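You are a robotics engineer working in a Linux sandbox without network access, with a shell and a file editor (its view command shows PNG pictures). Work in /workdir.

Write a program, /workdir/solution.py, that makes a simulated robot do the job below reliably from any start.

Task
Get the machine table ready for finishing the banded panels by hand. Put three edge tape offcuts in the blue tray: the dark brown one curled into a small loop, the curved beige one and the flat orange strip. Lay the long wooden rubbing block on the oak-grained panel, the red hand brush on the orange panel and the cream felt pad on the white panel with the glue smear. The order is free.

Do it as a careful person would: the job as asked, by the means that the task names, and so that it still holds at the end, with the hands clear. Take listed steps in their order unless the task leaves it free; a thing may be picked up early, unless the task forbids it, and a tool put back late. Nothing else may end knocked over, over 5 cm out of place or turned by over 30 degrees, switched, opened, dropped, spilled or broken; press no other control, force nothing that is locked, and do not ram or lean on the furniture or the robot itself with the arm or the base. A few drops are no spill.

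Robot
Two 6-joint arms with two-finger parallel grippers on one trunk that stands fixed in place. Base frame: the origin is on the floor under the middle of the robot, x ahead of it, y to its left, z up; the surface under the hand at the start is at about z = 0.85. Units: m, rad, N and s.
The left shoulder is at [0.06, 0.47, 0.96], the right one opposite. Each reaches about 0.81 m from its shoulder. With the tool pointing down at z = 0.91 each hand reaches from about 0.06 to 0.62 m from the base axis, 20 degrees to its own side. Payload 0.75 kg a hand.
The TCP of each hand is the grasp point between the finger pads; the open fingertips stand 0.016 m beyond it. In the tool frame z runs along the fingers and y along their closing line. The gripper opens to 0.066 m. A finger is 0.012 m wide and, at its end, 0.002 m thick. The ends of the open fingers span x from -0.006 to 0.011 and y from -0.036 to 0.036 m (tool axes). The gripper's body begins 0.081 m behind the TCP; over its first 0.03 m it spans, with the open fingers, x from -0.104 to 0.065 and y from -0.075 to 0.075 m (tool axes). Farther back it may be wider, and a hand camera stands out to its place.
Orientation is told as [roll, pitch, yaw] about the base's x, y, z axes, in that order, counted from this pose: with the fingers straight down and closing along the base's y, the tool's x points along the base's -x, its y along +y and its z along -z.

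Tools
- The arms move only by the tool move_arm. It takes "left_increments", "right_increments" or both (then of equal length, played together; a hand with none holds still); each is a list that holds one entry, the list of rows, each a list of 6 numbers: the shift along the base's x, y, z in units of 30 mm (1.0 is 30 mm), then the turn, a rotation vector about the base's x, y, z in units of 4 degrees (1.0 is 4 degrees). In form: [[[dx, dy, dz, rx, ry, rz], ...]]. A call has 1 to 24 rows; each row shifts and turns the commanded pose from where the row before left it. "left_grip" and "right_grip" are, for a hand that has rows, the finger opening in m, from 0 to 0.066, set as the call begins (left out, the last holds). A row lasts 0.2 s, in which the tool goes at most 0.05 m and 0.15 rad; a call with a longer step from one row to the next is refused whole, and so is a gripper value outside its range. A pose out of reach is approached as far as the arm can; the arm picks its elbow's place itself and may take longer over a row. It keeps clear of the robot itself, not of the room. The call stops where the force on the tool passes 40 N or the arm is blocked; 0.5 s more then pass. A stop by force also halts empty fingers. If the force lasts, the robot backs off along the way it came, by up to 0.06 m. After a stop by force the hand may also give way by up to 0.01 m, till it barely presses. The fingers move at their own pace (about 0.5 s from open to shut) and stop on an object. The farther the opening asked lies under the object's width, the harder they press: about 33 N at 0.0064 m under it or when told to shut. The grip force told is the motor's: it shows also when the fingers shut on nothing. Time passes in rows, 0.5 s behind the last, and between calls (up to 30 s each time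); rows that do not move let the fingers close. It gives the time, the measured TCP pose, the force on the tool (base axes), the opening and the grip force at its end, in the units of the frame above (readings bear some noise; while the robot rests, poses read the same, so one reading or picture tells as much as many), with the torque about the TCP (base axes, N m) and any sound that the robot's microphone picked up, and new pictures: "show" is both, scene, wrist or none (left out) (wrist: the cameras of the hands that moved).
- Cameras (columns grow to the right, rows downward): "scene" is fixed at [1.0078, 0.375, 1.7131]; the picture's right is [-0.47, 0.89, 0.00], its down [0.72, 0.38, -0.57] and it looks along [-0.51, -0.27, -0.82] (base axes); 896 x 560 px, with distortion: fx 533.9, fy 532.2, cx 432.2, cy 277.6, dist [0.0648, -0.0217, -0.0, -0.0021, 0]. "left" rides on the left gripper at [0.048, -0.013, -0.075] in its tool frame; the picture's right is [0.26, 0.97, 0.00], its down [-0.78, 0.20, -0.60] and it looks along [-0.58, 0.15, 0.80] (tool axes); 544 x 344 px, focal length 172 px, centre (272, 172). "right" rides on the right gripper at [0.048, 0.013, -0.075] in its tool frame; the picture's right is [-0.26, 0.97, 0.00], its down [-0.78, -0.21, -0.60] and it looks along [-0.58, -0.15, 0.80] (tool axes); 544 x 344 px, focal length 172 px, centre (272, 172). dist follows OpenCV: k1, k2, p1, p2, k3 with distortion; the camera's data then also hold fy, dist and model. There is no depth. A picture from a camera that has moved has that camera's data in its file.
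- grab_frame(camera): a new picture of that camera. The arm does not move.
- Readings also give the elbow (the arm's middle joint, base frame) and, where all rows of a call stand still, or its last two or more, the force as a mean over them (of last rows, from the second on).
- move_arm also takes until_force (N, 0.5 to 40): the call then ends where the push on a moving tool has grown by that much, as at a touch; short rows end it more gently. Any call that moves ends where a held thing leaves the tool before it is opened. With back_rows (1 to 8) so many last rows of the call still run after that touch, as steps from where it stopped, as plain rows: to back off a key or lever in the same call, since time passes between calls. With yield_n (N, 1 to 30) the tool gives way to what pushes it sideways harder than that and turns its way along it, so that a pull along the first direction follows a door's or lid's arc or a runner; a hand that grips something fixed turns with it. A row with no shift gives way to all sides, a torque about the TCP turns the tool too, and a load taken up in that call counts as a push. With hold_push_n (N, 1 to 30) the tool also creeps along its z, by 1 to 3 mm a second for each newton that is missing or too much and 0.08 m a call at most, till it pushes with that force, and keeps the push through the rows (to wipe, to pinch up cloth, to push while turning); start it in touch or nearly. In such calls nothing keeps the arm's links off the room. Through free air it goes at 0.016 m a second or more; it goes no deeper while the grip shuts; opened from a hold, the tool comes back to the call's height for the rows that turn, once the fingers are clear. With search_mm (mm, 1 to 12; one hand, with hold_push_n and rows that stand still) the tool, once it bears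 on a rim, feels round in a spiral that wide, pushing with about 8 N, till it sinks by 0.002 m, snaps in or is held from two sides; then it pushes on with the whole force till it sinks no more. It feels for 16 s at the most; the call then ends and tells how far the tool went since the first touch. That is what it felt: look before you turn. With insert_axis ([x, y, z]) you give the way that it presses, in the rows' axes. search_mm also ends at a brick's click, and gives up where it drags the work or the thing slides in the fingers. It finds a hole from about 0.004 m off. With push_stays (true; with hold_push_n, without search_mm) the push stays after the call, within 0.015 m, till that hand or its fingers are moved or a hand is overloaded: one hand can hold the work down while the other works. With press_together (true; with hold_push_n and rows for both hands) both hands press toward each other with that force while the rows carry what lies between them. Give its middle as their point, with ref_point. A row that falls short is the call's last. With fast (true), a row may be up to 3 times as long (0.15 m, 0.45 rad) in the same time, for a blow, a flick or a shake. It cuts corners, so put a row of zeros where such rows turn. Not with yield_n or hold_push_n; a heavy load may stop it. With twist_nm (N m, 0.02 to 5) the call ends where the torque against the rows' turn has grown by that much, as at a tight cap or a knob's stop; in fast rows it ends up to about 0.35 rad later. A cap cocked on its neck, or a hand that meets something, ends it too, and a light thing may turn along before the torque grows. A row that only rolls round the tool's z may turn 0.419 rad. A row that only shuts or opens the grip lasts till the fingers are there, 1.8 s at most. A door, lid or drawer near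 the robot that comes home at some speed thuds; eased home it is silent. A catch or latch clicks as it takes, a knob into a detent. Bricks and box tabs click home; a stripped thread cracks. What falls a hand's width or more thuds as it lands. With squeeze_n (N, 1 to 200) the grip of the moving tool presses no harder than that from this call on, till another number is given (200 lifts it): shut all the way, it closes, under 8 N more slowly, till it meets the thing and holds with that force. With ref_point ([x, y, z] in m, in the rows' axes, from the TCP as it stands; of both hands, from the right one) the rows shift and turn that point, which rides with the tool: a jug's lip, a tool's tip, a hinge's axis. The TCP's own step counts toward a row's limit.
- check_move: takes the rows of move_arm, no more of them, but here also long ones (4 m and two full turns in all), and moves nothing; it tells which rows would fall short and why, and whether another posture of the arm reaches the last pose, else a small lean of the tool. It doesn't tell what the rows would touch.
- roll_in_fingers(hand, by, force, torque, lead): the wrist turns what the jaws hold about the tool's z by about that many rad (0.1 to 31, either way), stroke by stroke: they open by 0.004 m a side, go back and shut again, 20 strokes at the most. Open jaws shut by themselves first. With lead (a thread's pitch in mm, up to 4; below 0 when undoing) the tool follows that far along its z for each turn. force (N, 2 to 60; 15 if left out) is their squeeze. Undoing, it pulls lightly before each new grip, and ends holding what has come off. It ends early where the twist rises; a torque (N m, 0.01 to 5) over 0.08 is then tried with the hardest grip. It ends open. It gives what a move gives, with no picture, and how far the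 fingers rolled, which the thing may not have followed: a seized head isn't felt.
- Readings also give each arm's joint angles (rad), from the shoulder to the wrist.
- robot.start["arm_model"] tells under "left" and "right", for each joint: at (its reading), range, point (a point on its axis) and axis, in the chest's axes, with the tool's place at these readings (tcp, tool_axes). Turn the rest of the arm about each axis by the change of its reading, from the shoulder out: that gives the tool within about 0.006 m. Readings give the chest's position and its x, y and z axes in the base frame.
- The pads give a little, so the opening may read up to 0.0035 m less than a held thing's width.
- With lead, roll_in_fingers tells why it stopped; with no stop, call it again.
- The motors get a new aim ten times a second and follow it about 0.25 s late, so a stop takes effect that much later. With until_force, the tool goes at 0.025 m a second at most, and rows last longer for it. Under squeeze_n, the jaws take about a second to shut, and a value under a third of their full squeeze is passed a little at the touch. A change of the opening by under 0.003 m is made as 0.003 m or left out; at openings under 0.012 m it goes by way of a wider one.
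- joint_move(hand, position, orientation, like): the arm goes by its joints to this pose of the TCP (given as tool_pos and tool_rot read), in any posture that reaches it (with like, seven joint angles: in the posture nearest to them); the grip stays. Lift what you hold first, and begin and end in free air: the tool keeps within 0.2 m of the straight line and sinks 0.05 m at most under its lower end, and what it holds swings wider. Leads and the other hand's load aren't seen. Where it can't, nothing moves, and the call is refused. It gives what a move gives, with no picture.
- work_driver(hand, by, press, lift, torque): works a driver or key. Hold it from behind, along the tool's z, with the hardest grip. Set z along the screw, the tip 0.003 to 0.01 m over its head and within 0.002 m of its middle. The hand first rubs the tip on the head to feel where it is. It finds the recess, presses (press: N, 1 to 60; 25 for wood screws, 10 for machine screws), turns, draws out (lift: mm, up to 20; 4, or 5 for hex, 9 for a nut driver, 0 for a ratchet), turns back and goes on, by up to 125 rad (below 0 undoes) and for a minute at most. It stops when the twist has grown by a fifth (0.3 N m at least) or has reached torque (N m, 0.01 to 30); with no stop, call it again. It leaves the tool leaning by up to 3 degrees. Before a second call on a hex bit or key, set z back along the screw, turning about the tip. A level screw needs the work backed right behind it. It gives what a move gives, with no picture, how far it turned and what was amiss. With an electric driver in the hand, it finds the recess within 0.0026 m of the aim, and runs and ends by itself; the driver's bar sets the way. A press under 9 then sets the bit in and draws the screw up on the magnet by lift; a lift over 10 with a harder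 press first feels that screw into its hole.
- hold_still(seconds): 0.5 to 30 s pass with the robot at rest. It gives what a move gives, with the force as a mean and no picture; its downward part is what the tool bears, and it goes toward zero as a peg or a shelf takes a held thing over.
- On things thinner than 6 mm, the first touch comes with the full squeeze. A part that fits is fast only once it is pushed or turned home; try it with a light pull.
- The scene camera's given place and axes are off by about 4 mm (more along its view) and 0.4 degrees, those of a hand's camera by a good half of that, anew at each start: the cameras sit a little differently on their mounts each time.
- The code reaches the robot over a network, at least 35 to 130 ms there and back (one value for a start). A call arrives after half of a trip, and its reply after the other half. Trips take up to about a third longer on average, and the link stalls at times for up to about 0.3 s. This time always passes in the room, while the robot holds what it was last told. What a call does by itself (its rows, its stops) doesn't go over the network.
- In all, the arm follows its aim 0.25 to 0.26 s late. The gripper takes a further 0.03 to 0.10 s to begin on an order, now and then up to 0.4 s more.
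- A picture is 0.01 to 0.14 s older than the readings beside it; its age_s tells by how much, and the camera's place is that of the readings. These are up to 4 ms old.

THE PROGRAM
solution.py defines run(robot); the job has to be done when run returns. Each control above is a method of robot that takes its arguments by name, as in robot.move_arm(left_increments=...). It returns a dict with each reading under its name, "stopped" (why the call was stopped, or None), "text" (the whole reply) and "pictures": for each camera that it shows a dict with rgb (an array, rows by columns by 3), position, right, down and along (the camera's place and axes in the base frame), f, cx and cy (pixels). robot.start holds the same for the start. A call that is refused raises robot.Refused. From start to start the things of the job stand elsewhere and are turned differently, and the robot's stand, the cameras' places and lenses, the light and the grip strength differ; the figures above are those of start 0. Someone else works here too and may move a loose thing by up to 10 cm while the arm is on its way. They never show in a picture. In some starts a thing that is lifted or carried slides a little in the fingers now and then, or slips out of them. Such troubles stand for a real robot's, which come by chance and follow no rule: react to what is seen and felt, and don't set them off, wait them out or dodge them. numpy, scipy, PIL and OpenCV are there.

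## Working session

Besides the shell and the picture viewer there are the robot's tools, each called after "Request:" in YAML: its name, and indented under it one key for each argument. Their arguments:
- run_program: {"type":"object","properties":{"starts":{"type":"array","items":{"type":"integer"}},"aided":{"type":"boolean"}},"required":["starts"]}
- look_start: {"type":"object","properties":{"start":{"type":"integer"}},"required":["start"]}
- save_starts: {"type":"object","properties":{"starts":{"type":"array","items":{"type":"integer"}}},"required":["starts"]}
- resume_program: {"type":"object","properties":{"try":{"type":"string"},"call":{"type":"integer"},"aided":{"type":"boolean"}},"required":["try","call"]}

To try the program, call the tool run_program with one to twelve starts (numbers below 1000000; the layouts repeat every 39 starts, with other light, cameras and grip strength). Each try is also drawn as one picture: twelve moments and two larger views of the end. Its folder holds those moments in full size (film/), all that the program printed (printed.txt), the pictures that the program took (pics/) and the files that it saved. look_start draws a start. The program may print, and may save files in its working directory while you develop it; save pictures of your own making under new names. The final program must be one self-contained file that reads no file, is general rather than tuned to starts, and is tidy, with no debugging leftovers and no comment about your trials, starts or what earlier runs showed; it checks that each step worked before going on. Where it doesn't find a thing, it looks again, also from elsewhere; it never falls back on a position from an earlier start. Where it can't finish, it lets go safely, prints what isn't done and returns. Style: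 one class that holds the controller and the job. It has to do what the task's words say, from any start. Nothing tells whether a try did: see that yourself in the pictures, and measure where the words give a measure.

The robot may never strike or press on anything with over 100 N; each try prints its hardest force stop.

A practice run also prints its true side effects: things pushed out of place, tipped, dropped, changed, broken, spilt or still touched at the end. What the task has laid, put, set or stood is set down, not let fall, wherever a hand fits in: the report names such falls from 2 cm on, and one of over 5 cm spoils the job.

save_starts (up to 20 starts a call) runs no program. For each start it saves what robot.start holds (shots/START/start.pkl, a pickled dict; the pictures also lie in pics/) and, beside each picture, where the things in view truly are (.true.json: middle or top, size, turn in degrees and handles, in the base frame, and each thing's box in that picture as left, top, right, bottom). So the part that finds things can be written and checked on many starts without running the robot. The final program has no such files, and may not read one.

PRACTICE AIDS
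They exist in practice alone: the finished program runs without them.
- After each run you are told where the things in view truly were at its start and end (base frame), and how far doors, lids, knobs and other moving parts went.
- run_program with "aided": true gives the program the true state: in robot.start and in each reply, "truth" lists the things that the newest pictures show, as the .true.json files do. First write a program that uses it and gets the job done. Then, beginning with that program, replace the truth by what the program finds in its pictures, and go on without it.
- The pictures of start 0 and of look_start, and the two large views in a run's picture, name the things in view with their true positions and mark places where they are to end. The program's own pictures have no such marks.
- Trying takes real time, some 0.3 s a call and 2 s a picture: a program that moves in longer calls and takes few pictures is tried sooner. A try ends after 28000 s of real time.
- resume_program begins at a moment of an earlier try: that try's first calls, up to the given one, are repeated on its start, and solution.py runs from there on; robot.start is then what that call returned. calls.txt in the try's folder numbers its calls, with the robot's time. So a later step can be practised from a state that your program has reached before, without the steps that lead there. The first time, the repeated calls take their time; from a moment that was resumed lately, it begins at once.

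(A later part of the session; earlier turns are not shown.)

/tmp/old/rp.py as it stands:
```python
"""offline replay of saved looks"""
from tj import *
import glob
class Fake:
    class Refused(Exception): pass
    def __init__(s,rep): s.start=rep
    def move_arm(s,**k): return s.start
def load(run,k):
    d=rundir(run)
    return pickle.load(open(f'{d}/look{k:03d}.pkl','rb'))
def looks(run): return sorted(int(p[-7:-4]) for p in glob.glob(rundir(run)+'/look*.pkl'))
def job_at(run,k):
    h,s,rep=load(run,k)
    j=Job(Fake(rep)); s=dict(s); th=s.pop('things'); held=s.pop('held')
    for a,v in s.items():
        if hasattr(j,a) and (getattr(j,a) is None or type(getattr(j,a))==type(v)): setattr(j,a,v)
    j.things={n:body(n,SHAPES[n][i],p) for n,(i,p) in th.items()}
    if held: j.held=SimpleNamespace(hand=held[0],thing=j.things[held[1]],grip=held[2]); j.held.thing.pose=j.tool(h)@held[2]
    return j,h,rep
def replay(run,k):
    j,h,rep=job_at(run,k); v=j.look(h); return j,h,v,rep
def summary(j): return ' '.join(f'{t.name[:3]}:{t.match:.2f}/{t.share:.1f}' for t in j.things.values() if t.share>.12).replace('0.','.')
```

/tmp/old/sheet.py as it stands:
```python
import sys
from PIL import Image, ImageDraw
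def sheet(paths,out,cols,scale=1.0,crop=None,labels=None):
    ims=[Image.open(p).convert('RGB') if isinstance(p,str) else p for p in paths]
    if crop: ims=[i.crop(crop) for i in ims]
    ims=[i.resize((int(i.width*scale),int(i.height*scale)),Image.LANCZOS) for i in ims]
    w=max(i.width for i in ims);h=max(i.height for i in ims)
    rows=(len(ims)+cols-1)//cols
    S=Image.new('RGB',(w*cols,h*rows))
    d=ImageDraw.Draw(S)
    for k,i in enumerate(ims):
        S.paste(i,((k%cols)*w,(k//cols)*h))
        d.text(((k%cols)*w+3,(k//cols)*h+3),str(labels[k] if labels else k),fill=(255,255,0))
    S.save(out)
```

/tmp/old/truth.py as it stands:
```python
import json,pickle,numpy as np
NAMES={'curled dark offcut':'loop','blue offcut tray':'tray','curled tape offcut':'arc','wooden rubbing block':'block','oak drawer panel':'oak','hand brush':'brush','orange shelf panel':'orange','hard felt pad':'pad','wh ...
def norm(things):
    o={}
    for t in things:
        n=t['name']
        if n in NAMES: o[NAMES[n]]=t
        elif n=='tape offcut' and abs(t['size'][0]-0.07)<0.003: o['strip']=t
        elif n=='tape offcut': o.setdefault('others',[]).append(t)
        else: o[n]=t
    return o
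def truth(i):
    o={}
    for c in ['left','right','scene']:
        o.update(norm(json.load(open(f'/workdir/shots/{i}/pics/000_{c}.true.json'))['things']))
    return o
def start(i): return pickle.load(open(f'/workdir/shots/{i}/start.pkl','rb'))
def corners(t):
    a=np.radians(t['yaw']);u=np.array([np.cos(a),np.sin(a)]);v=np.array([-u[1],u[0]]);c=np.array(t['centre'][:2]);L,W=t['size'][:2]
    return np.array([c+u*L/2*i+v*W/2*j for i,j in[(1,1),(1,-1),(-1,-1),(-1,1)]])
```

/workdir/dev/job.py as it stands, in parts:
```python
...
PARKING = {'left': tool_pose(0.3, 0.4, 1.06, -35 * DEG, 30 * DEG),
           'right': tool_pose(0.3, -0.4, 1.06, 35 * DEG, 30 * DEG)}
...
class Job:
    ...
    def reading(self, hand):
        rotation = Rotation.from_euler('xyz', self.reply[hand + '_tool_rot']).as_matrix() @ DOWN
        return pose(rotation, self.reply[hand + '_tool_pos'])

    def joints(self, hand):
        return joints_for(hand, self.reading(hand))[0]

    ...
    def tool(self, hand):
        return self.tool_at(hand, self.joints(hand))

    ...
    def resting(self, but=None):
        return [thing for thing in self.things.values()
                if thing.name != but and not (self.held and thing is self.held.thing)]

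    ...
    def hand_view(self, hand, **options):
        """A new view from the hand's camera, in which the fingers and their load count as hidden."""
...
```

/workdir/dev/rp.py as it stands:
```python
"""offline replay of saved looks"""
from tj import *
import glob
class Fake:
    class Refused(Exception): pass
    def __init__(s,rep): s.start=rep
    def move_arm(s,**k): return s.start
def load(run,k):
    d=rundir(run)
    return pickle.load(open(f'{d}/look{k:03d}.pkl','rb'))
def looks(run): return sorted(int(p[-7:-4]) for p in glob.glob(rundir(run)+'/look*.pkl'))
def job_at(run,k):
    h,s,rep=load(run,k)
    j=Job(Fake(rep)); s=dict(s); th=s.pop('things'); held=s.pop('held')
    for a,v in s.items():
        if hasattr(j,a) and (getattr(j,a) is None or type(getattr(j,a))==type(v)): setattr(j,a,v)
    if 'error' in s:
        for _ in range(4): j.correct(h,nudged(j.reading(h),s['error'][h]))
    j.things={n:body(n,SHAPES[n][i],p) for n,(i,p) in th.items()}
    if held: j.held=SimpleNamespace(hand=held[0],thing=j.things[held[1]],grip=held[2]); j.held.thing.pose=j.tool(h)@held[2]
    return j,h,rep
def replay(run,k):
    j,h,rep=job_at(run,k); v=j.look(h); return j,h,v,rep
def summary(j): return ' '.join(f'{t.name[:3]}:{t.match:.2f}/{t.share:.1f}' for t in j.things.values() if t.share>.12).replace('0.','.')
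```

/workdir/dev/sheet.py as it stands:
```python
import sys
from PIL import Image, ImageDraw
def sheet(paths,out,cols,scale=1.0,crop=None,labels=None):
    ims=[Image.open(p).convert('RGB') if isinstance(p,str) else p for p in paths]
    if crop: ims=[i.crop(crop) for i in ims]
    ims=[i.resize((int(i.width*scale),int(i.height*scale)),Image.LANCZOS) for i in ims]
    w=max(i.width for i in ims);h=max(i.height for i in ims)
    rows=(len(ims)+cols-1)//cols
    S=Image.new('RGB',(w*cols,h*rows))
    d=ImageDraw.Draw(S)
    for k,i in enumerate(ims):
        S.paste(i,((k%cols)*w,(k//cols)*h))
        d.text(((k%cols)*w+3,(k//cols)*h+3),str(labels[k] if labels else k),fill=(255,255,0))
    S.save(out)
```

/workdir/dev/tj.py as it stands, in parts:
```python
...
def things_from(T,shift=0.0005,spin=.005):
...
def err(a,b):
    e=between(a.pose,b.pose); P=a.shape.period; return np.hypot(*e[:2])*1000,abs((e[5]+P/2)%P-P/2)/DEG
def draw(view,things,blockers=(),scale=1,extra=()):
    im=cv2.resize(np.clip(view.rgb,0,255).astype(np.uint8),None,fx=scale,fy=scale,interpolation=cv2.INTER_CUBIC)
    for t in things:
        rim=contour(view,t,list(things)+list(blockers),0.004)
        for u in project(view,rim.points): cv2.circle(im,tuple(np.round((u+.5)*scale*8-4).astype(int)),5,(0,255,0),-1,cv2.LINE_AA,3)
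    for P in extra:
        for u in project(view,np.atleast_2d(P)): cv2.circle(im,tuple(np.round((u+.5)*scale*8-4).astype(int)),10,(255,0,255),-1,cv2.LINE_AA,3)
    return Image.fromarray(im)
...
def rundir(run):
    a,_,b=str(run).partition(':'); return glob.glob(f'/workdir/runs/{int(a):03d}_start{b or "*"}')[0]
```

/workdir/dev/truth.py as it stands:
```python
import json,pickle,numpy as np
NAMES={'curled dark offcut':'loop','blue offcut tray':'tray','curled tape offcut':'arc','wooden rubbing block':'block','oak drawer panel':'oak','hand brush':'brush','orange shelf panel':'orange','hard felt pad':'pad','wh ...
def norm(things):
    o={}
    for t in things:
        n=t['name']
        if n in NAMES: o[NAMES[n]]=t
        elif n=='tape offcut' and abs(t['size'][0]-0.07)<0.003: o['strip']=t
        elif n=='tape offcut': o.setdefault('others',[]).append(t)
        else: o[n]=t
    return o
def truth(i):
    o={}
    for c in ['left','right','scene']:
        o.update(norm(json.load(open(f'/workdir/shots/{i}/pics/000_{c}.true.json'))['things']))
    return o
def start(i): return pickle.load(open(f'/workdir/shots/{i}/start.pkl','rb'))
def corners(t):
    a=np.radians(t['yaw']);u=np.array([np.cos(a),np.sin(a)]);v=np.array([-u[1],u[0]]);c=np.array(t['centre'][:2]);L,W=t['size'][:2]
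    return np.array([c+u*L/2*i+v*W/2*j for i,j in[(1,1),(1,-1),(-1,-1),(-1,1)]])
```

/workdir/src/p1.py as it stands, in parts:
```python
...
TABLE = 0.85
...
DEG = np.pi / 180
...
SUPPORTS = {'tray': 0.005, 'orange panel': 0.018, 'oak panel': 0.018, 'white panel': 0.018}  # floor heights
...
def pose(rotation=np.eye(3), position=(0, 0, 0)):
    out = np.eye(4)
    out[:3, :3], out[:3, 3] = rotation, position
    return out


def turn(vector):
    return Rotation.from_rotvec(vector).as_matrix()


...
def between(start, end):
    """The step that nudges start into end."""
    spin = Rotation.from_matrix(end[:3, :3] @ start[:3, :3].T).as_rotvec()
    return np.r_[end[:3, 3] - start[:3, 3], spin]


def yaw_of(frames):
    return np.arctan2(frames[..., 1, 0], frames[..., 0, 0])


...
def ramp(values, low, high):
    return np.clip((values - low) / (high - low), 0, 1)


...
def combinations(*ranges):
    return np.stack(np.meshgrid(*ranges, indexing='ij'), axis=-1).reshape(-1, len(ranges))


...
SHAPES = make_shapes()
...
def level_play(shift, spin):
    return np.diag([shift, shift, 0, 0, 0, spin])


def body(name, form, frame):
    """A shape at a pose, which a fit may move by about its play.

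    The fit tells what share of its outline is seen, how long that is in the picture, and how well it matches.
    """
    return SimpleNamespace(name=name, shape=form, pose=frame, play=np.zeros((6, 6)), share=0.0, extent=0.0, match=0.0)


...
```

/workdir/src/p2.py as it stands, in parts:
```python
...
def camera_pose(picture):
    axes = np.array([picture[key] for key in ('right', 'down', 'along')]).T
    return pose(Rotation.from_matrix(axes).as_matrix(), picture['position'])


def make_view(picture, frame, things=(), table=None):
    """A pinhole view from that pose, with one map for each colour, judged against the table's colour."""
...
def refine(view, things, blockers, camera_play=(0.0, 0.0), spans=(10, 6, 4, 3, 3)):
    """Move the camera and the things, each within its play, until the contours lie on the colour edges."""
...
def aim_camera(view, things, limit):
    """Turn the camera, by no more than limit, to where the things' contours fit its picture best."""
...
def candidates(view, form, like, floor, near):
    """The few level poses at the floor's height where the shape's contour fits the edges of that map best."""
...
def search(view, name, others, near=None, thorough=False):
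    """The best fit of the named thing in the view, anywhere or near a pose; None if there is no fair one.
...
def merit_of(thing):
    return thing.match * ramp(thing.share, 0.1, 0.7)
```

View /workdir/view/a.png

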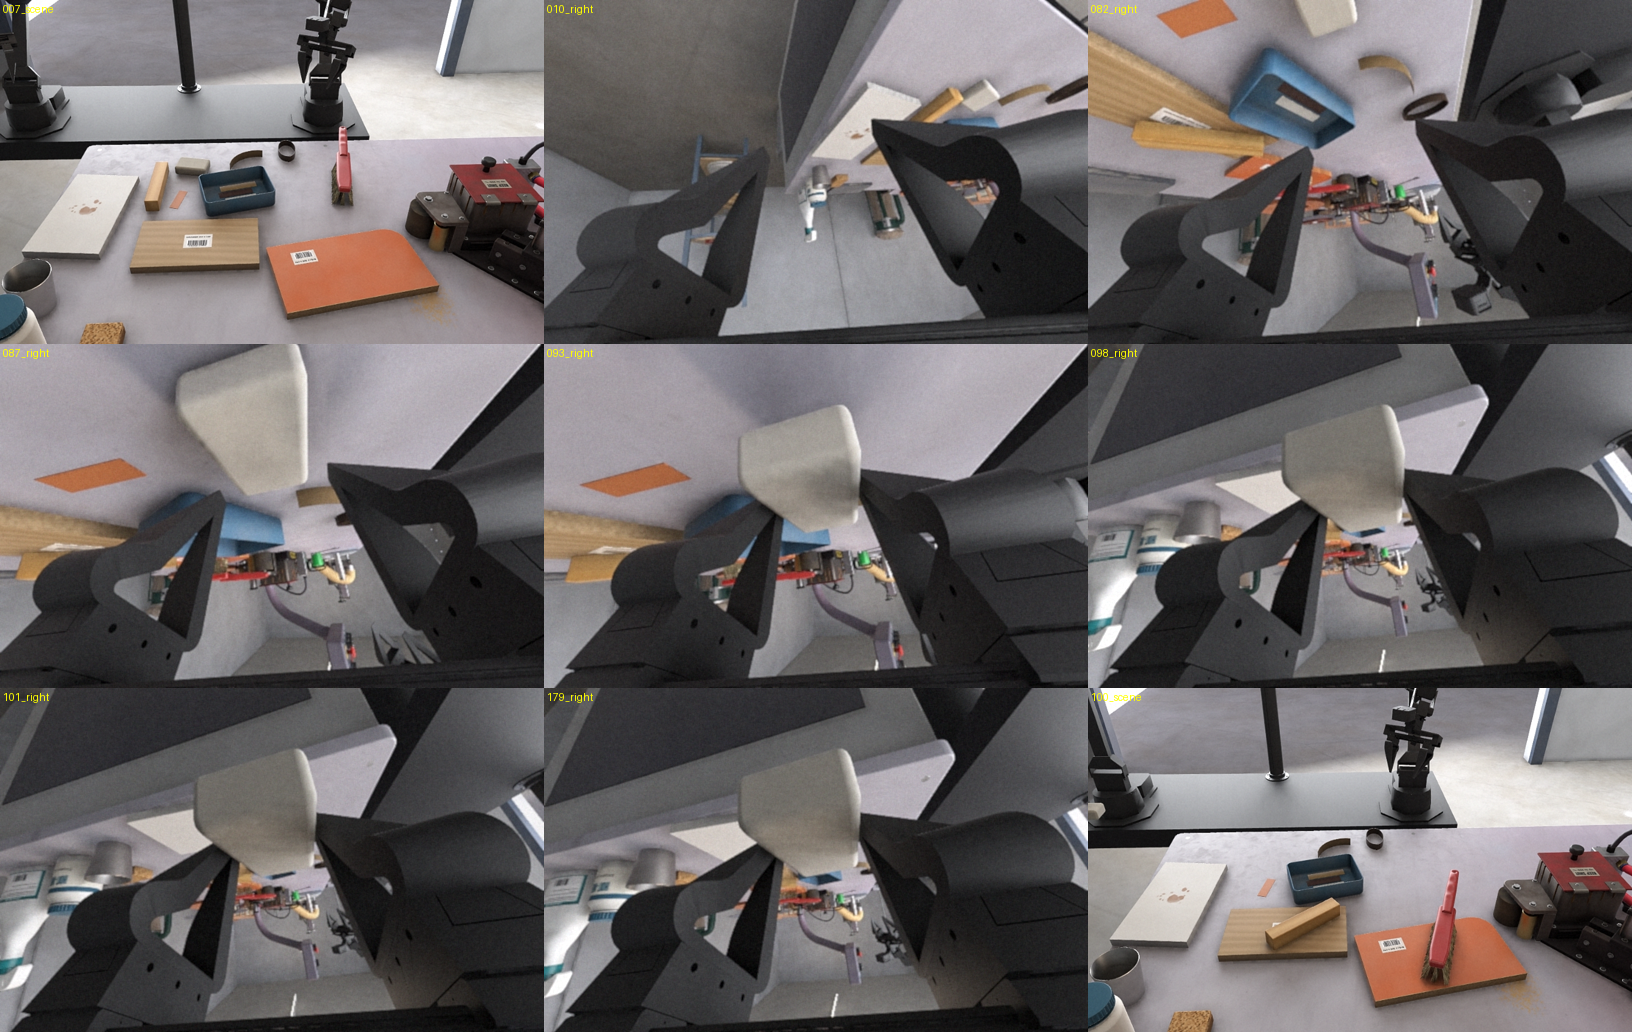

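```bash
cd /workdir/dev; export OMP_NUM_THREADS=1 OPENBLAS_NUM_THREADS=1; cat tj.py; cat /workdir/runs/025_start208/pics/007_scene.json; ls /workdir/shots | tr '\n' ' '; ls *.py | tr '\n' ' '
```

```text
from job import *
import truth as _t, pickle
from PIL import Image
np.set_printoptions(precision=4,suppress=True,linewidth=200)
REN=dict(orange='orange panel',oak='oak panel',white='white panel',arc='curve')
def things_from(T,shift=0.0005,spin=.005):
    out={}
    for n,t in T.items():
        n=REN.get(n,n)
        if n not in SHAPES: continue
        p=flat(*t['centre'][:2],np.radians(t['yaw']),t['foot_top_z'][0])
        if n=='curve': p=p@flat(-.0047,.017,.215,0)@flat(0,-.0122,0,0)
        out[n]=body(n,SHAPES[n][0],p); out[n].play=level_play(shift,spin)
    return out
def true_things(i,**k): return things_from(_t.truth(i),**k)
start=_t.start
def err(a,b):
    e=between(a.pose,b.pose); P=a.shape.period; return np.hypot(*e[:2])*1000,abs((e[5]+P/2)%P-P/2)/DEG
def draw(view,things,blockers=(),scale=1,extra=()):
    im=cv2.resize(np.clip(view.rgb,0,255).astype(np.uint8),None,fx=scale,fy=scale,interpolation=cv2.INTER_CUBIC)
    for t in things:
        rim=contour(view,t,list(things)+list(blockers),0.004)
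        for u in project(view,rim.points): cv2.circle(im,tuple(np.round((u+.5)*scale*8-4).astype(int)),5,(0,255,0),-1,cv2.LINE_AA,3)
    for P in extra:
        for u in project(view,np.atleast_2d(P)): cv2.circle(im,tuple(np.round((u+.5)*scale*8-4).astype(int)),10,(255,0,255),-1,cv2.LINE_AA,3)
    return Image.fromarray(im)
import glob
def rundir(run):
    a,_,b=str(run).partition(':'); return glob.glob(f'/workdir/runs/{int(a):03d}_start{b or "*"}')[0]
{"position": [1.3698, 0.2226, 1.5179], "right": [0.0284, 0.9996, 0.0], "down": [0.5657, -0.016, -0.8245], "along": [-0.8241, 0.0234, -0.5659], "f": 723.4, "cx": 432.2, "cy": 277.6, "fy": 721.0, "dist": [0.0648, -0.0217, -0.0, -0.0021, 0], "model": "radial", "age_s": 0.098}0 1 10 11 12 13 14 15 16 17 18 19 2 20 21 22 23 24 25 26 27 28 29 3 30 31 32 33 34 35 36 37 38 4 5 6 7 8 9 base.py clus.py colstat.py ed.py exp.py find.py fitshape.py job.py job_019.py kin.py m1.py m2.py m3.py m4.py m5.py mk.py rp.py shapes.py sheet.py t1.py t10.py t11.py t2.py t3.py t4.py t5.py t6.py t7.py t8.py t9.py tj.py tr.py truth.py u1.py u2.py u3.py u4.py u5.py u6.py u7.py u8.py u9.py v1.py v2.py v3.py v4.py v5.py v6.py v7.py vis.py w1.py w2.py w3.py w4.py x1.py x2.py x3.py x4.py x5.py 
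```

```bash
cd /workdir/dev; export OMP_NUM_THREADS=1 OPENBLAS_NUM_THREADS=1; cat > pic.py <<'E'
from tj import *
import json
def pic(run,name):
    d=rundir(run)+'/pics/'+name
    p=json.load(open(d+'.json')); p['rgb']=np.array(Image.open(d+'.png').convert('RGB')); return p
E
python - <<'E'
from pic import *
from sheet import sheet
p=pic('25:208','007_scene'); v=make_view(p,camera_pose(p))
things=[]
for name in SUPPORTS:
    t=search(v,name,things); print(name,t.pose[:2,3],yaw_of(t.pose)/DEG,t.match,t.share); things.append(t)
form=SHAPES['white panel'][0]
for fr in candidates(v,form,v.colours['white']*v.clear,TABLE,None):
    t=body('white panel',form,fr); t.play=level_play(.02,.3); refine(v,[t],things[:3],spans=(6,4,3,3)); print(t.pose[:2,3],yaw_of(t.pose)/DEG,t.match,t.share,merit_of(t))
print(v.table)
sheet([draw(v,things),Image.fromarray(np.uint8(v.colours['white']*255))],'/workdir/view/a.png',2)
E
```

```text
tray [0.508 0.184] 103.70059676656072 0.6897804796967058 1.0Traceback (most recent call last):
  File "<stdin>", line 6, in <module>
AttributeError: 'NoneType' object has no attribute 'pose'
```

View /workdir/view/a.png

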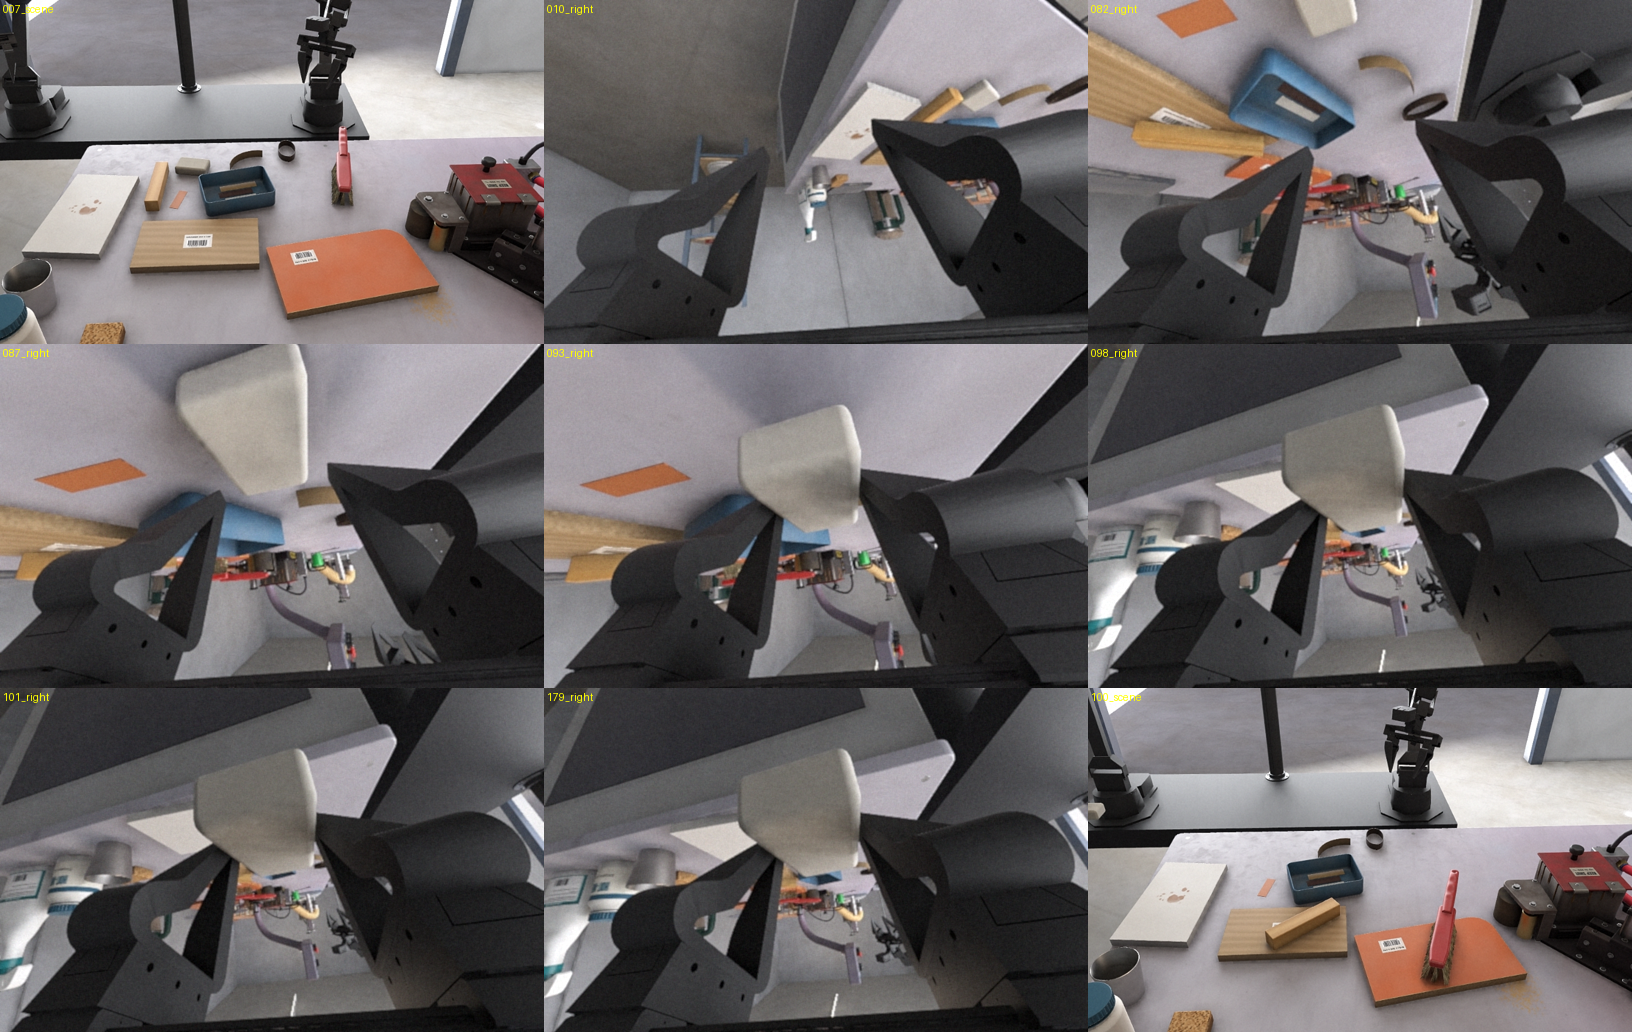

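```bash
cd /workdir/dev; export OMP_NUM_THREADS=1 OPENBLAS_NUM_THREADS=1; python - <<'E'
from pic import *
from sheet import sheet
p=pic('25:208','007_scene'); v=make_view(p,camera_pose(p))
things=[]
def cands(v,name,things):
    form=SHAPES[name][0]
    for fr in candidates(v,form,v.colours[form.colour]*v.clear,TABLE,None)[:5]:
        t=body(name,form,fr); t.play=level_play(.02,.3); refine(v,[t],things,spans=(6,4,3,3)); print('   ',t.pose[:2,3],round(yaw_of(t.pose)/DEG),f'{t.match:.2f} {t.share:.2f} {merit_of(t):.2f}')
for name in list(SUPPORTS)+['brush','block']:
    t=search(v,name,things); print(name,t and (t.pose[:2,3],yaw_of(t.pose)/DEG,t.match,t.share)); cands(v,name,things)
    if t: things.append(t)
a=draw(v,things)
p0=v.pose
for t in things: t.play=level_play(.03,.05)
refine(v,things,[],(0.008,0.01)); print(between(p0,v.pose),[(t.name,t.pose[:2,3],round(t.match,2)) for t in things])
print(v.table)
sheet([a,Image.fromarray(np.uint8(v.colours['white']*255))],'/workdir/view/a.png',2)
E
```

```text
tray (array([0.508, 0.184]), np.float64(103.70059676656072), np.float64(0.6897804796967058), np.float64(1.0))
    [0.508 0.184] 104 0.69 1.00 0.69
    [0.508  0.1841] 104 0.69 1.00 0.69
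    [0.5295 0.0894] 102 0.20 1.00 0.20
    [0.5302 0.0902] 102 0.22 1.00 0.22
    [ 0.8478 -0.2796] 48 0.54 0.26 0.14
orange panel None
    [0.7556 0.413 ] 101 0.52 1.00 0.52
    [0.7556 0.413 ] 101 0.52 1.00 0.52
    [0.7368 0.5089] 101 0.32 1.00 0.32
    [0.7365 0.511 ] 101 0.32 1.00 0.32
    [0.5996 0.0575] 3 0.38 0.95 0.38
oak panel (array([0.6791, 0.1039]), np.float64(90.4092734898713), np.float64(0.6347018896339367), np.float64(1.0))
    [0.6791 0.1039] 90 0.63 1.00 0.63
    [0.6791 0.1039] 90 0.63 1.00 0.63
    [0.6198 0.0444] 3 0.28 0.95 0.28
    [0.6194 0.0477] 0 0.40 0.95 0.40
    [0.6185 0.1488] 0 0.21 0.98 0.21
white panel (array([ 0.4367, -0.3743]), np.float64(90.18093006048775), np.float64(0.9634130709537702), np.float64(0.6033057851239669))
    [ 0.5721 -0.1592] 175 0.69 1.00 0.69
    [ 0.5721 -0.1592] -5 0.69 1.00 0.69
    [ 0.4758 -0.227 ] 67 0.13 0.97 0.13
    [ 0.5068 -0.2134] 85 0.58 0.93 0.58
    [ 0.5069 -0.2134] 85 0.58 0.93 0.58
brush (array([0.4197, 0.4593]), np.float64(-8.703275027790891), np.float64(0.9220747001299071), np.float64(1.0))
    [0.4197 0.4593] -9 0.92 1.00 0.92
    [0.4196 0.4593] -9 0.92 1.00 0.92
    [0.5189 0.4436] 171 0.54 1.00 0.54
    [0.5186 0.4437] 171 0.56 1.00 0.56
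    [0.385  0.4646] -9 0.60 1.00 0.60
block (array([ 0.4753, -0.0128]), np.float64(0.49291745406742277), np.float64(0.9211897083485754), np.float64(1.0))
    [ 0.4753 -0.0128] 0 0.92 1.00 0.92
    [ 0.4753 -0.0128] 0 0.92 1.00 0.92
    [0.7337 0.149 ] 90 0.45 1.00 0.45
    [0.7344 0.0682] 91 0.42 1.00 0.42
    [0.7344 0.0682] 91 0.41 1.00 0.41
[ 0.0056  0.0007  0.0043 -0.0007  0.0093  0.0001] [('tray', array([0.4937, 0.1832]), np.float64(0.92)), ('oak panel', array([0.6687, 0.1043]), np.float64(0.94)), ('white panel', array([ 0.4139, -0.3836]), np.float64(0.96)), ('brush', array([0.4043, 0.4637]), np.float64(0.96)), ('block', array([ 0.4598, -0.0173]), np.float64(0.99))]
[ 0.0334 -0.0265  5.194 ]
```

```bash
cd /workdir/dev; python - <<'E'
import glob,re,collections
rows=collections.defaultdict(list)
for f in sorted(glob.glob('../runs/0[12]*/log.txt')):
    if int(f.split('/')[2][:3])<17: continue
    L=[l for l in open(f) if l.startswith('  #')][:3]
    for l in L[1:3]:
        if ' l t' in l or ' r t' in l:
            for n,m,s in re.findall(r' ([a-z]{3}):([\d.]+)/([\d.]+)',l):
                if float(s)>=.4: rows[n].append((float(m),float(s),f.split('/')[2]))
for n,r in rows.items():
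    r.sort(); print(n,len(r),[(m,s,f[:3]+':'+f[9:]) for m,s,f in r[:7]])
E
ls ../runs | wc -l
```

```text
tra 75 [(0.66, 0.5, '017:2'), (0.66, 0.5, '018:55'), (0.69, 0.4, '017:30'), (0.7, 0.6, '019:59'), (0.71, 0.6, '021:115'), (0.74, 0.7, '018:48'), (0.74, 0.7, '021:78')]
ora 111 [(0.56, 0.4, '019:80'), (0.61, 1.0, '018:45'), (0.63, 0.4, '017:35'), (0.64, 1.0, '022:123'), (0.69, 0.9, '024:142'), (0.7, 0.9, '024:133'), (0.71, 0.9, '017:16')]
bru 68 [(0.84, 1.0, '021:115'), (0.85, 0.8, '021:79'), (0.88, 1.0, '017:29'), (0.88, 1.0, '022:122'), (0.89, 0.5, '024:135'), (0.89, 1.0, '018:68'), (0.9, 0.8, '022:123')]
blo 81 [(0.73, 0.9, '022:124'), (0.74, 0.6, '018:51'), (0.74, 0.9, '018:46'), (0.76, 1.0, '017:30'), (0.77, 0.4, '022:130'), (0.82, 0.8, '021:111'), (0.84, 0.4, '021:79')]
pad 109 [(0.45, 1.0, '021:115'), (0.55, 1.0, '022:120'), (0.56, 1.0, '017:9'), (0.63, 0.6, '024:135'), (0.66, 1.0, '018:47'), (0.66, 1.0, '018:51'), (0.69, 1.0, '019:56')]
loo 102 [(0.0, 1.0, '018:45'), (0.19, 1.0, '022:123'), (0.74, 1.0, '018:45'), (0.77, 0.4, '024:138'), (0.8, 1.0, '022:123'), (0.82, 0.7, '021:82'), (0.84, 0.5, '022:122')]
cur 124 [(0.0, 0.5, '022:123'), (0.0, 0.6, '018:45'), (0.54, 1.0, '024:136'), (0.66, 1.0, '018:68'), (0.7, 1.0, '017:11'), (0.78, 1.0, '018:65'), (0.8, 0.5, '024:140')]
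oak 98 [(0.23, 0.4, '018:45'), (0.39, 0.4, '022:123'), (0.87, 1.0, '018:55'), (0.93, 0.4, '022:119'), (0.93, 1.0, '017:16'), (0.94, 0.4, '017:2'), (0.94, 0.6, '022:130')]
whi 69 [(0.58, 0.4, '021:111'), (0.75, 0.7, '024:142'), (0.79, 1.0, '022:132'), (0.84, 0.7, '019:58'), (0.84, 0.9, '017:9'), (0.85, 0.9, '019:53'), (0.86, 0.8, '022:127')]
str 57 [(0.76, 0.4, '022:124'), (0.76, 0.5, '021:116'), (0.76, 0.9, '018:46'), (0.76, 1.0, '019:87'), (0.79, 0.8, '019:81'), (0.82, 1.0, '024:133'), (0.83, 0.5, '018:65')]
103
```

```bash
cd /workdir/dev; export OMP_NUM_THREADS=1 OPENBLAS_NUM_THREADS=1; head -12 ../runs/022_start123/log.txt | cut -c1-250; head -8 ../runs/018_start45/log.txt | cut -c1-250; python - <<'E'
from sheet import sheet
sheet(['../runs/022_start123/fit001.jpg','../runs/022_start123/fit002.jpg','../runs/018_start45/fit001.jpg'],'/workdir/view/a.png',3)
print('ok')
E
```

```text
SURVEY
  #0 c6 scene edge 0.2270 0.3 tra:1.00/1.0 ora:.95/1.0 oak:.96/1.0 whi:.92/1.0 bru:.99/1.0 blo:.99/1.0
    find loop near  True [23.3 -49.8 0.0][0.0 0.0 9.1] 0.62
  #1 c7 l t19 z1.060 err[7.9 -15.3 -14.6][3.2 -1.3 -2.6] d22.6 ora:.64/1.0 oak:.39/.4 bru:.90/.8<14> loo:.80/1.0<53> cur:.00/.5
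  #2 c8 r t20 z1.077 err[3.9 -10.4 1.9][-2.6 -1.5 3.0] d11.2 tra:.58/.3 ora:1.00/.5 oak:.99/.9 whi:.88/.9 blo:1.00/1.0 pad:.97/1.0 str:.95/1.0 loo:.19/1.0<53> cur:.98/1.0
    find loop near  True [-21.0 44.4 0.0][0.0 0.0 -2.9] 0.92
  #3 c9 scene edge 0.2210 0.3 tra:1.00/1.0 ora:.95/1.0 oak:.96/1.0 whi:.92/1.0 bru:.99/1.0 blo:1.00/1.0 pad:.88/1.0 str:1.00/1.0 loo:.92/1.0 cur:.77/1.0
PLAN brush c9 cost 5.1 (3.0) left at [72.6 -0.0] tilt 40 open 0.06 
    force [21.5, -21.5, 4.7] c 12 span 0.570
    force [22.7, -20.9, 4.3] c 13 span 0.569
  #4 c13 l t32 z0.982 err[1.9 -3.9 -6.0][3.5 -0.6 -3.5] d8.7 bru:.83/.8<11>
    settle x2 miss[-0.3 -0.1 -1.1][0.0 0.0 0.1] F[-19.5, 19.4, -4.9]
SURVEY
  #0 c6 scene edge 0.2180 -0.2 tra:1.00/1.0 ora:.93/1.0 oak:.99/1.0 whi:.99/1.0 bru:.96/1.0 blo:1.00/1.0
    find loop near  True [32.2 -69.5 0.0][0.0 0.0 22.9] 0.69
  #1 c7 l t17 z1.053 err[9.0 -5.3 -22.1][0.4 -0.9 -3.0] d24.5 ora:.61/1.0 oak:.23/.4 bru:.95/.8<13> loo:.74/1.0<75> cur:.00/.6
  #2 c8 r t19 z1.074 err[-7.2 -7.6 0.4][-2.7 -1.7 2.1] d10.5 tra:.93/.2<8> ora:.99/.5 oak:.99/.9 whi:.94/.9<10> blo:1.00/1.0<8> pad:.98/1.0 str:.91/1.0 loo:.00/1.0<75> cur:1.00/.9
    find loop near  True [-24.2 70.2 0.0][0.0 0.0 -19.9] 0.90
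  #3 c9 scene edge 0.2170 -0.2 tra:1.00/1.0 ora:.93/1.0 oak:.99/1.0 whi:.99/1.0 bru:.96/1.0 blo:1.00/1.0 pad:.98/1.0 str:.99/.8 loo:.90/1.0 cur:.84/1.0
PLAN brush c9 cost 5.1 (2.9) left at [58.3 -0.0] tilt 45 open 0.06 
ok
```

View /workdir/view/a.png

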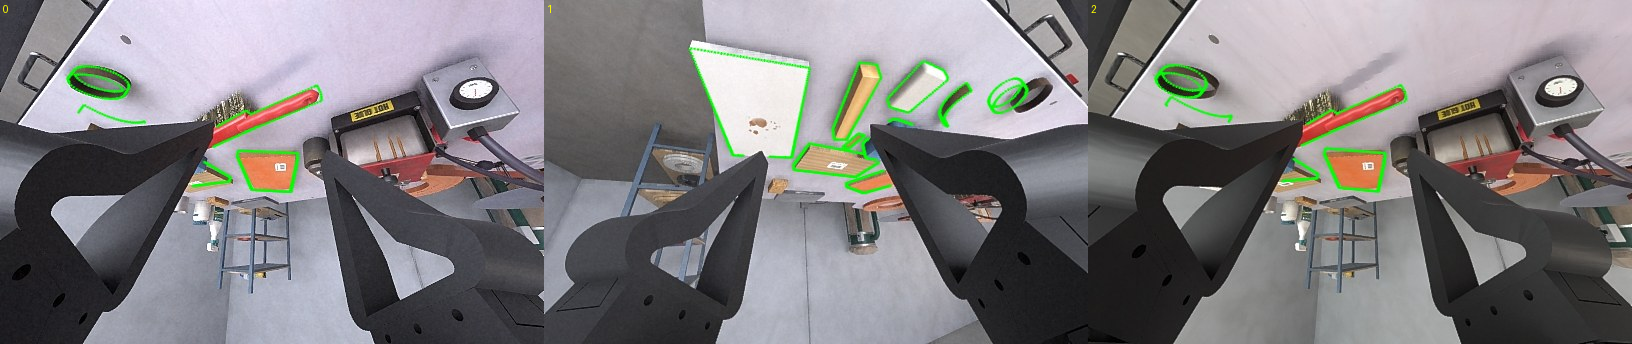

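```bash
cd /workdir/dev; export OMP_NUM_THREADS=1 OPENBLAS_NUM_THREADS=1; cat > y1.py <<'E'
from pic import *
from rp import *
import truth as _truth
for run in ['22:123','18:45']:
    j,h,rep=job_at(run,1)
    T=things_from(_truth.norm(rep['truth']))
    print({n:(np.round((j.things[n].pose-T[n].pose)[:2,3]*1000),round(err(j.things[n],T[n])[1])) for n in T if n in j.things})
    before=j.tool(h); v=j.hand_view(h); p0=v.pose
    for name,things in (('mine',j.resting()),('true',list(T.values()))):
      for t in things: t.play=level_play(0.002, 0.012) if t.name in SUPPORTS else level_play(0.005, 0.08)
      for spans in ((6, 4, 3, 3), (14, 10, 6, 4, 3, 3)):
        trial=[copy(i) for i in [v]+things]
        if spans[0]>6: aim_camera(trial[0],things,8*DEG); print('  aim',between(p0,trial[0].pose)[3:]/DEG)
        refine(trial[0],trial[1:],[],(0.015,0.03),spans)
        e=between(p0,trial[0].pose); print(name,spans[0],e[:3]*1000,e[3:]/DEG,' '.join(f'{t.name[:3]}:{t.match:.2f}/{t.share:.1f}/{t.extent:.0f}' for t in trial[1:] if t.share>.1))
E
python y1.py
```

```text
{'loop': (array([ 2., -3.]), 1), 'tray': (array([ 1., -4.]), 0), 'curve': (array([ 3., -4.]), 0), 'block': (array([ 3., -5.]), 0), 'oak panel': (array([ 4., -5.]), 0), 'brush': (array([ 2., -2.]), 0), 'orange panel': (array([ 3., -1.]), 1), 'pad': (array([ 4., -4.]), 0), 'white panel': (array([ 4., -7.]), 0), 'strip': (array([ 4., -4.]), 0)}
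mine 6 [ 11.75     8.4527 -18.9334] [-0.1986 -0.4858 -3.3221] ora:0.78/1.0/35 oak:0.15/0.4/11 bru:0.97/0.8/38 pad:0.00/0.3/3 loo:0.07/1.0/27 cur:0.00/0.9/12
  aim [ 1.605   0.1669 -1.8429]
mine 14 [ 9.7497  3.484  -7.2633] [ 2.7548 -0.725  -4.1815] ora:0.80/1.0/34 oak:0.41/0.5/11 bru:0.93/0.8/36 loo:0.13/1.0/28 cur:0.00/0.3/4
true 6 [  9.9783   9.9861 -17.9231] [-0.7024  0.001  -2.9794] loo:0.08/1.0/27 cur:0.00/1.0/14 oak:0.10/0.4/10 bru:0.96/0.8/38 ora:0.69/1.0/35 pad:0.00/0.4/5
  aim [ 1.605   0.1669 -1.8429]
true 14 [ 9.9672  3.921  -5.0274] [ 3.1393 -0.3705 -4.3293] loo:0.14/1.0/28 cur:0.00/0.3/4 oak:0.47/0.5/12 bru:0.92/0.8/36 ora:0.70/1.0/34
{'loop': (array([-7., -3.]), 1), 'tray': (array([-7., -5.]), 0), 'curve': (array([-7., -4.]), 1), 'block': (array([-7., -5.]), 0), 'oak panel': (array([-7., -4.]), 0), 'brush': (array([-4., -2.]), 1), 'orange panel': (array([-4., -3.]), 0), 'pad': (array([-7., -4.]), 0), 'white panel': (array([-7., -6.]), 0), 'strip': (array([-6., -5.]), 1)}
mine 6 [ 9.8635 12.6777 -2.9853] [-0.8546  0.8911 -3.0853] ora:0.64/1.0/34 oak:0.09/0.4/10 bru:0.35/0.7/34 pad:0.00/0.3/3 loo:0.04/1.0/27 cur:0.06/1.0/13
  aim [ 1.5668  1.1426 -2.8705]
mine 14 [5.5331 4.0725 1.1704] [ 3.9018 -0.321  -4.9056] ora:0.75/1.0/34 oak:0.58/0.5/12 bru:0.88/0.8/35 loo:0.14/1.0/28
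true 6 [  9.5191  10.8132 -17.6984] [-0.727  -0.0828 -2.9812] loo:0.09/1.0/27 cur:0.02/0.8/11 oak:0.10/0.4/10 bru:0.94/0.8/37 ora:0.67/1.0/34 pad:0.00/0.2/2
  aim [ 1.6073  0.1748 -1.8401]
true 14 [ 9.4395  4.3429 -3.1148] [ 3.5341 -0.4618 -4.4758] loo:0.13/1.0/28 tra:0.41/0.1/5 oak:0.49/0.5/12 bru:0.93/0.8/35 ora:0.70/1.0/34
```

```bash
cd /workdir/dev; export OMP_NUM_THREADS=1 OPENBLAS_NUM_THREADS=1; cat > y2.py <<'E'
from pic import *
from rp import *
from sheet import sheet
import truth as _truth
ims=[]
for run in ['22:123','18:45']:
    j,h,rep=job_at(run,1)
    things=j.resting(); v=j.hand_view(h); p0=v.pose
    ims.append(draw(v,things))
    for t in things: t.play=level_play(0.002, 0.012) if t.name in SUPPORTS else level_play(0.005, 0.08)
    res=[]
    for s in combinations([-4,0,4],[-4,0,4],[-8,-4,0,4,8]):
        trial=[copy(i) for i in [v]+things]; trial[0].pose=p0@pose(turn(s*DEG))
        refine(trial[0],trial[1:],[],(0.015,0.03),(14,10,6,4,3,3))
        res.append((sum(t.extent*ramp(t.match,.45,.9) for t in trial[1:]),s,trial))
    res.sort(key=lambda r:-r[0])
    for ev,s,trial in res[:4]:
        e=between(p0,trial[0].pose); print(round(ev),s,e[:3]*1000,'cam axes',p0[:3,:3].T@e[3:]/DEG,' '.join(f'{t.name[:3]}:{t.match:.2f}/{t.share:.1f}/{t.extent:.0f}' for t in trial[1:] if t.share>.1))
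    ims.append(draw(res[0][2][0],res[0][2][1:]))
    print(j.joints(h), between(j.reading(h),PARKING[h]))
sheet(ims,'/workdir/view/a.png',2)
E
python y2.py
```

```text
113 [0 0 8] [-0.662   0.6435 -2.0569] cam axes [ 0.4822 -2.0179  9.0231] tra:0.76/0.1/5 ora:0.99/1.0/34 oak:0.99/0.5/12 bru:0.90/0.8/35 loo:0.98/1.0/28
113 [ 0 -4  8] [ 1.8484  3.3821 -2.854 ] cam axes [ 0.4995 -2.3866  8.9479] tra:0.74/0.1/5 ora:0.98/1.0/34 oak:0.98/0.5/12 bru:0.91/0.8/36 loo:0.98/1.0/28
112 [ 4 -4  4] [ 3.053   4.1429 -2.5486] cam axes [ 0.616  -2.4922  8.7327] tra:0.69/0.1/5 ora:0.98/1.0/34 oak:0.99/0.5/12 bru:0.93/0.8/36 loo:0.98/1.0/28
112 [4 0 4] [ 0.5202  1.367  -1.6947] cam axes [ 0.6048 -2.1225  8.8206] tra:0.68/0.1/5 ora:0.98/1.0/34 oak:0.99/0.5/12 bru:0.91/0.8/35 loo:0.98/1.0/28
[-0.065  -0.4869  1.9991 -0.2889  1.1868  0.6033] [ 0.0017 -0.001   0.0015  0.0008  0.0011  0.0091]
112 [0 0 8] [-6.7489  2.8634 -0.1776] cam axes [ 0.5659 -2.3165  9.4566] tra:0.72/0.1/6 ora:0.99/1.0/34 oak:0.98/0.5/12 bru:0.92/0.8/35 loo:0.97/1.0/28
111 [ 4 -4  8] [-3.7565  5.6209  0.0641] cam axes [ 0.6884 -2.6893  9.3793] tra:0.65/0.1/6 ora:0.98/1.0/34 oak:0.98/0.5/12 bru:0.93/0.8/34 loo:0.99/1.0/28
111 [4 0 8] [-6.4287  2.7221  1.1078] cam axes [ 0.6886 -2.305   9.4708] tra:0.65/0.1/6 ora:0.98/1.0/34 oak:0.98/0.5/12 bru:0.92/0.8/34 loo:0.99/1.0/28
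111 [4 0 4] [-5.6832  3.2871  0.1436] cam axes [ 0.6763 -2.3843  9.2652] tra:0.64/0.1/6 ora:0.98/1.0/34 oak:0.98/0.5/12 bru:0.92/0.8/34 loo:0.99/1.0/28
[-0.0773 -0.483   1.9958 -0.2812  1.1815  0.5907] [ 0.0005  0.0006  0.0011 -0.0013  0.0026  0.0086]
```

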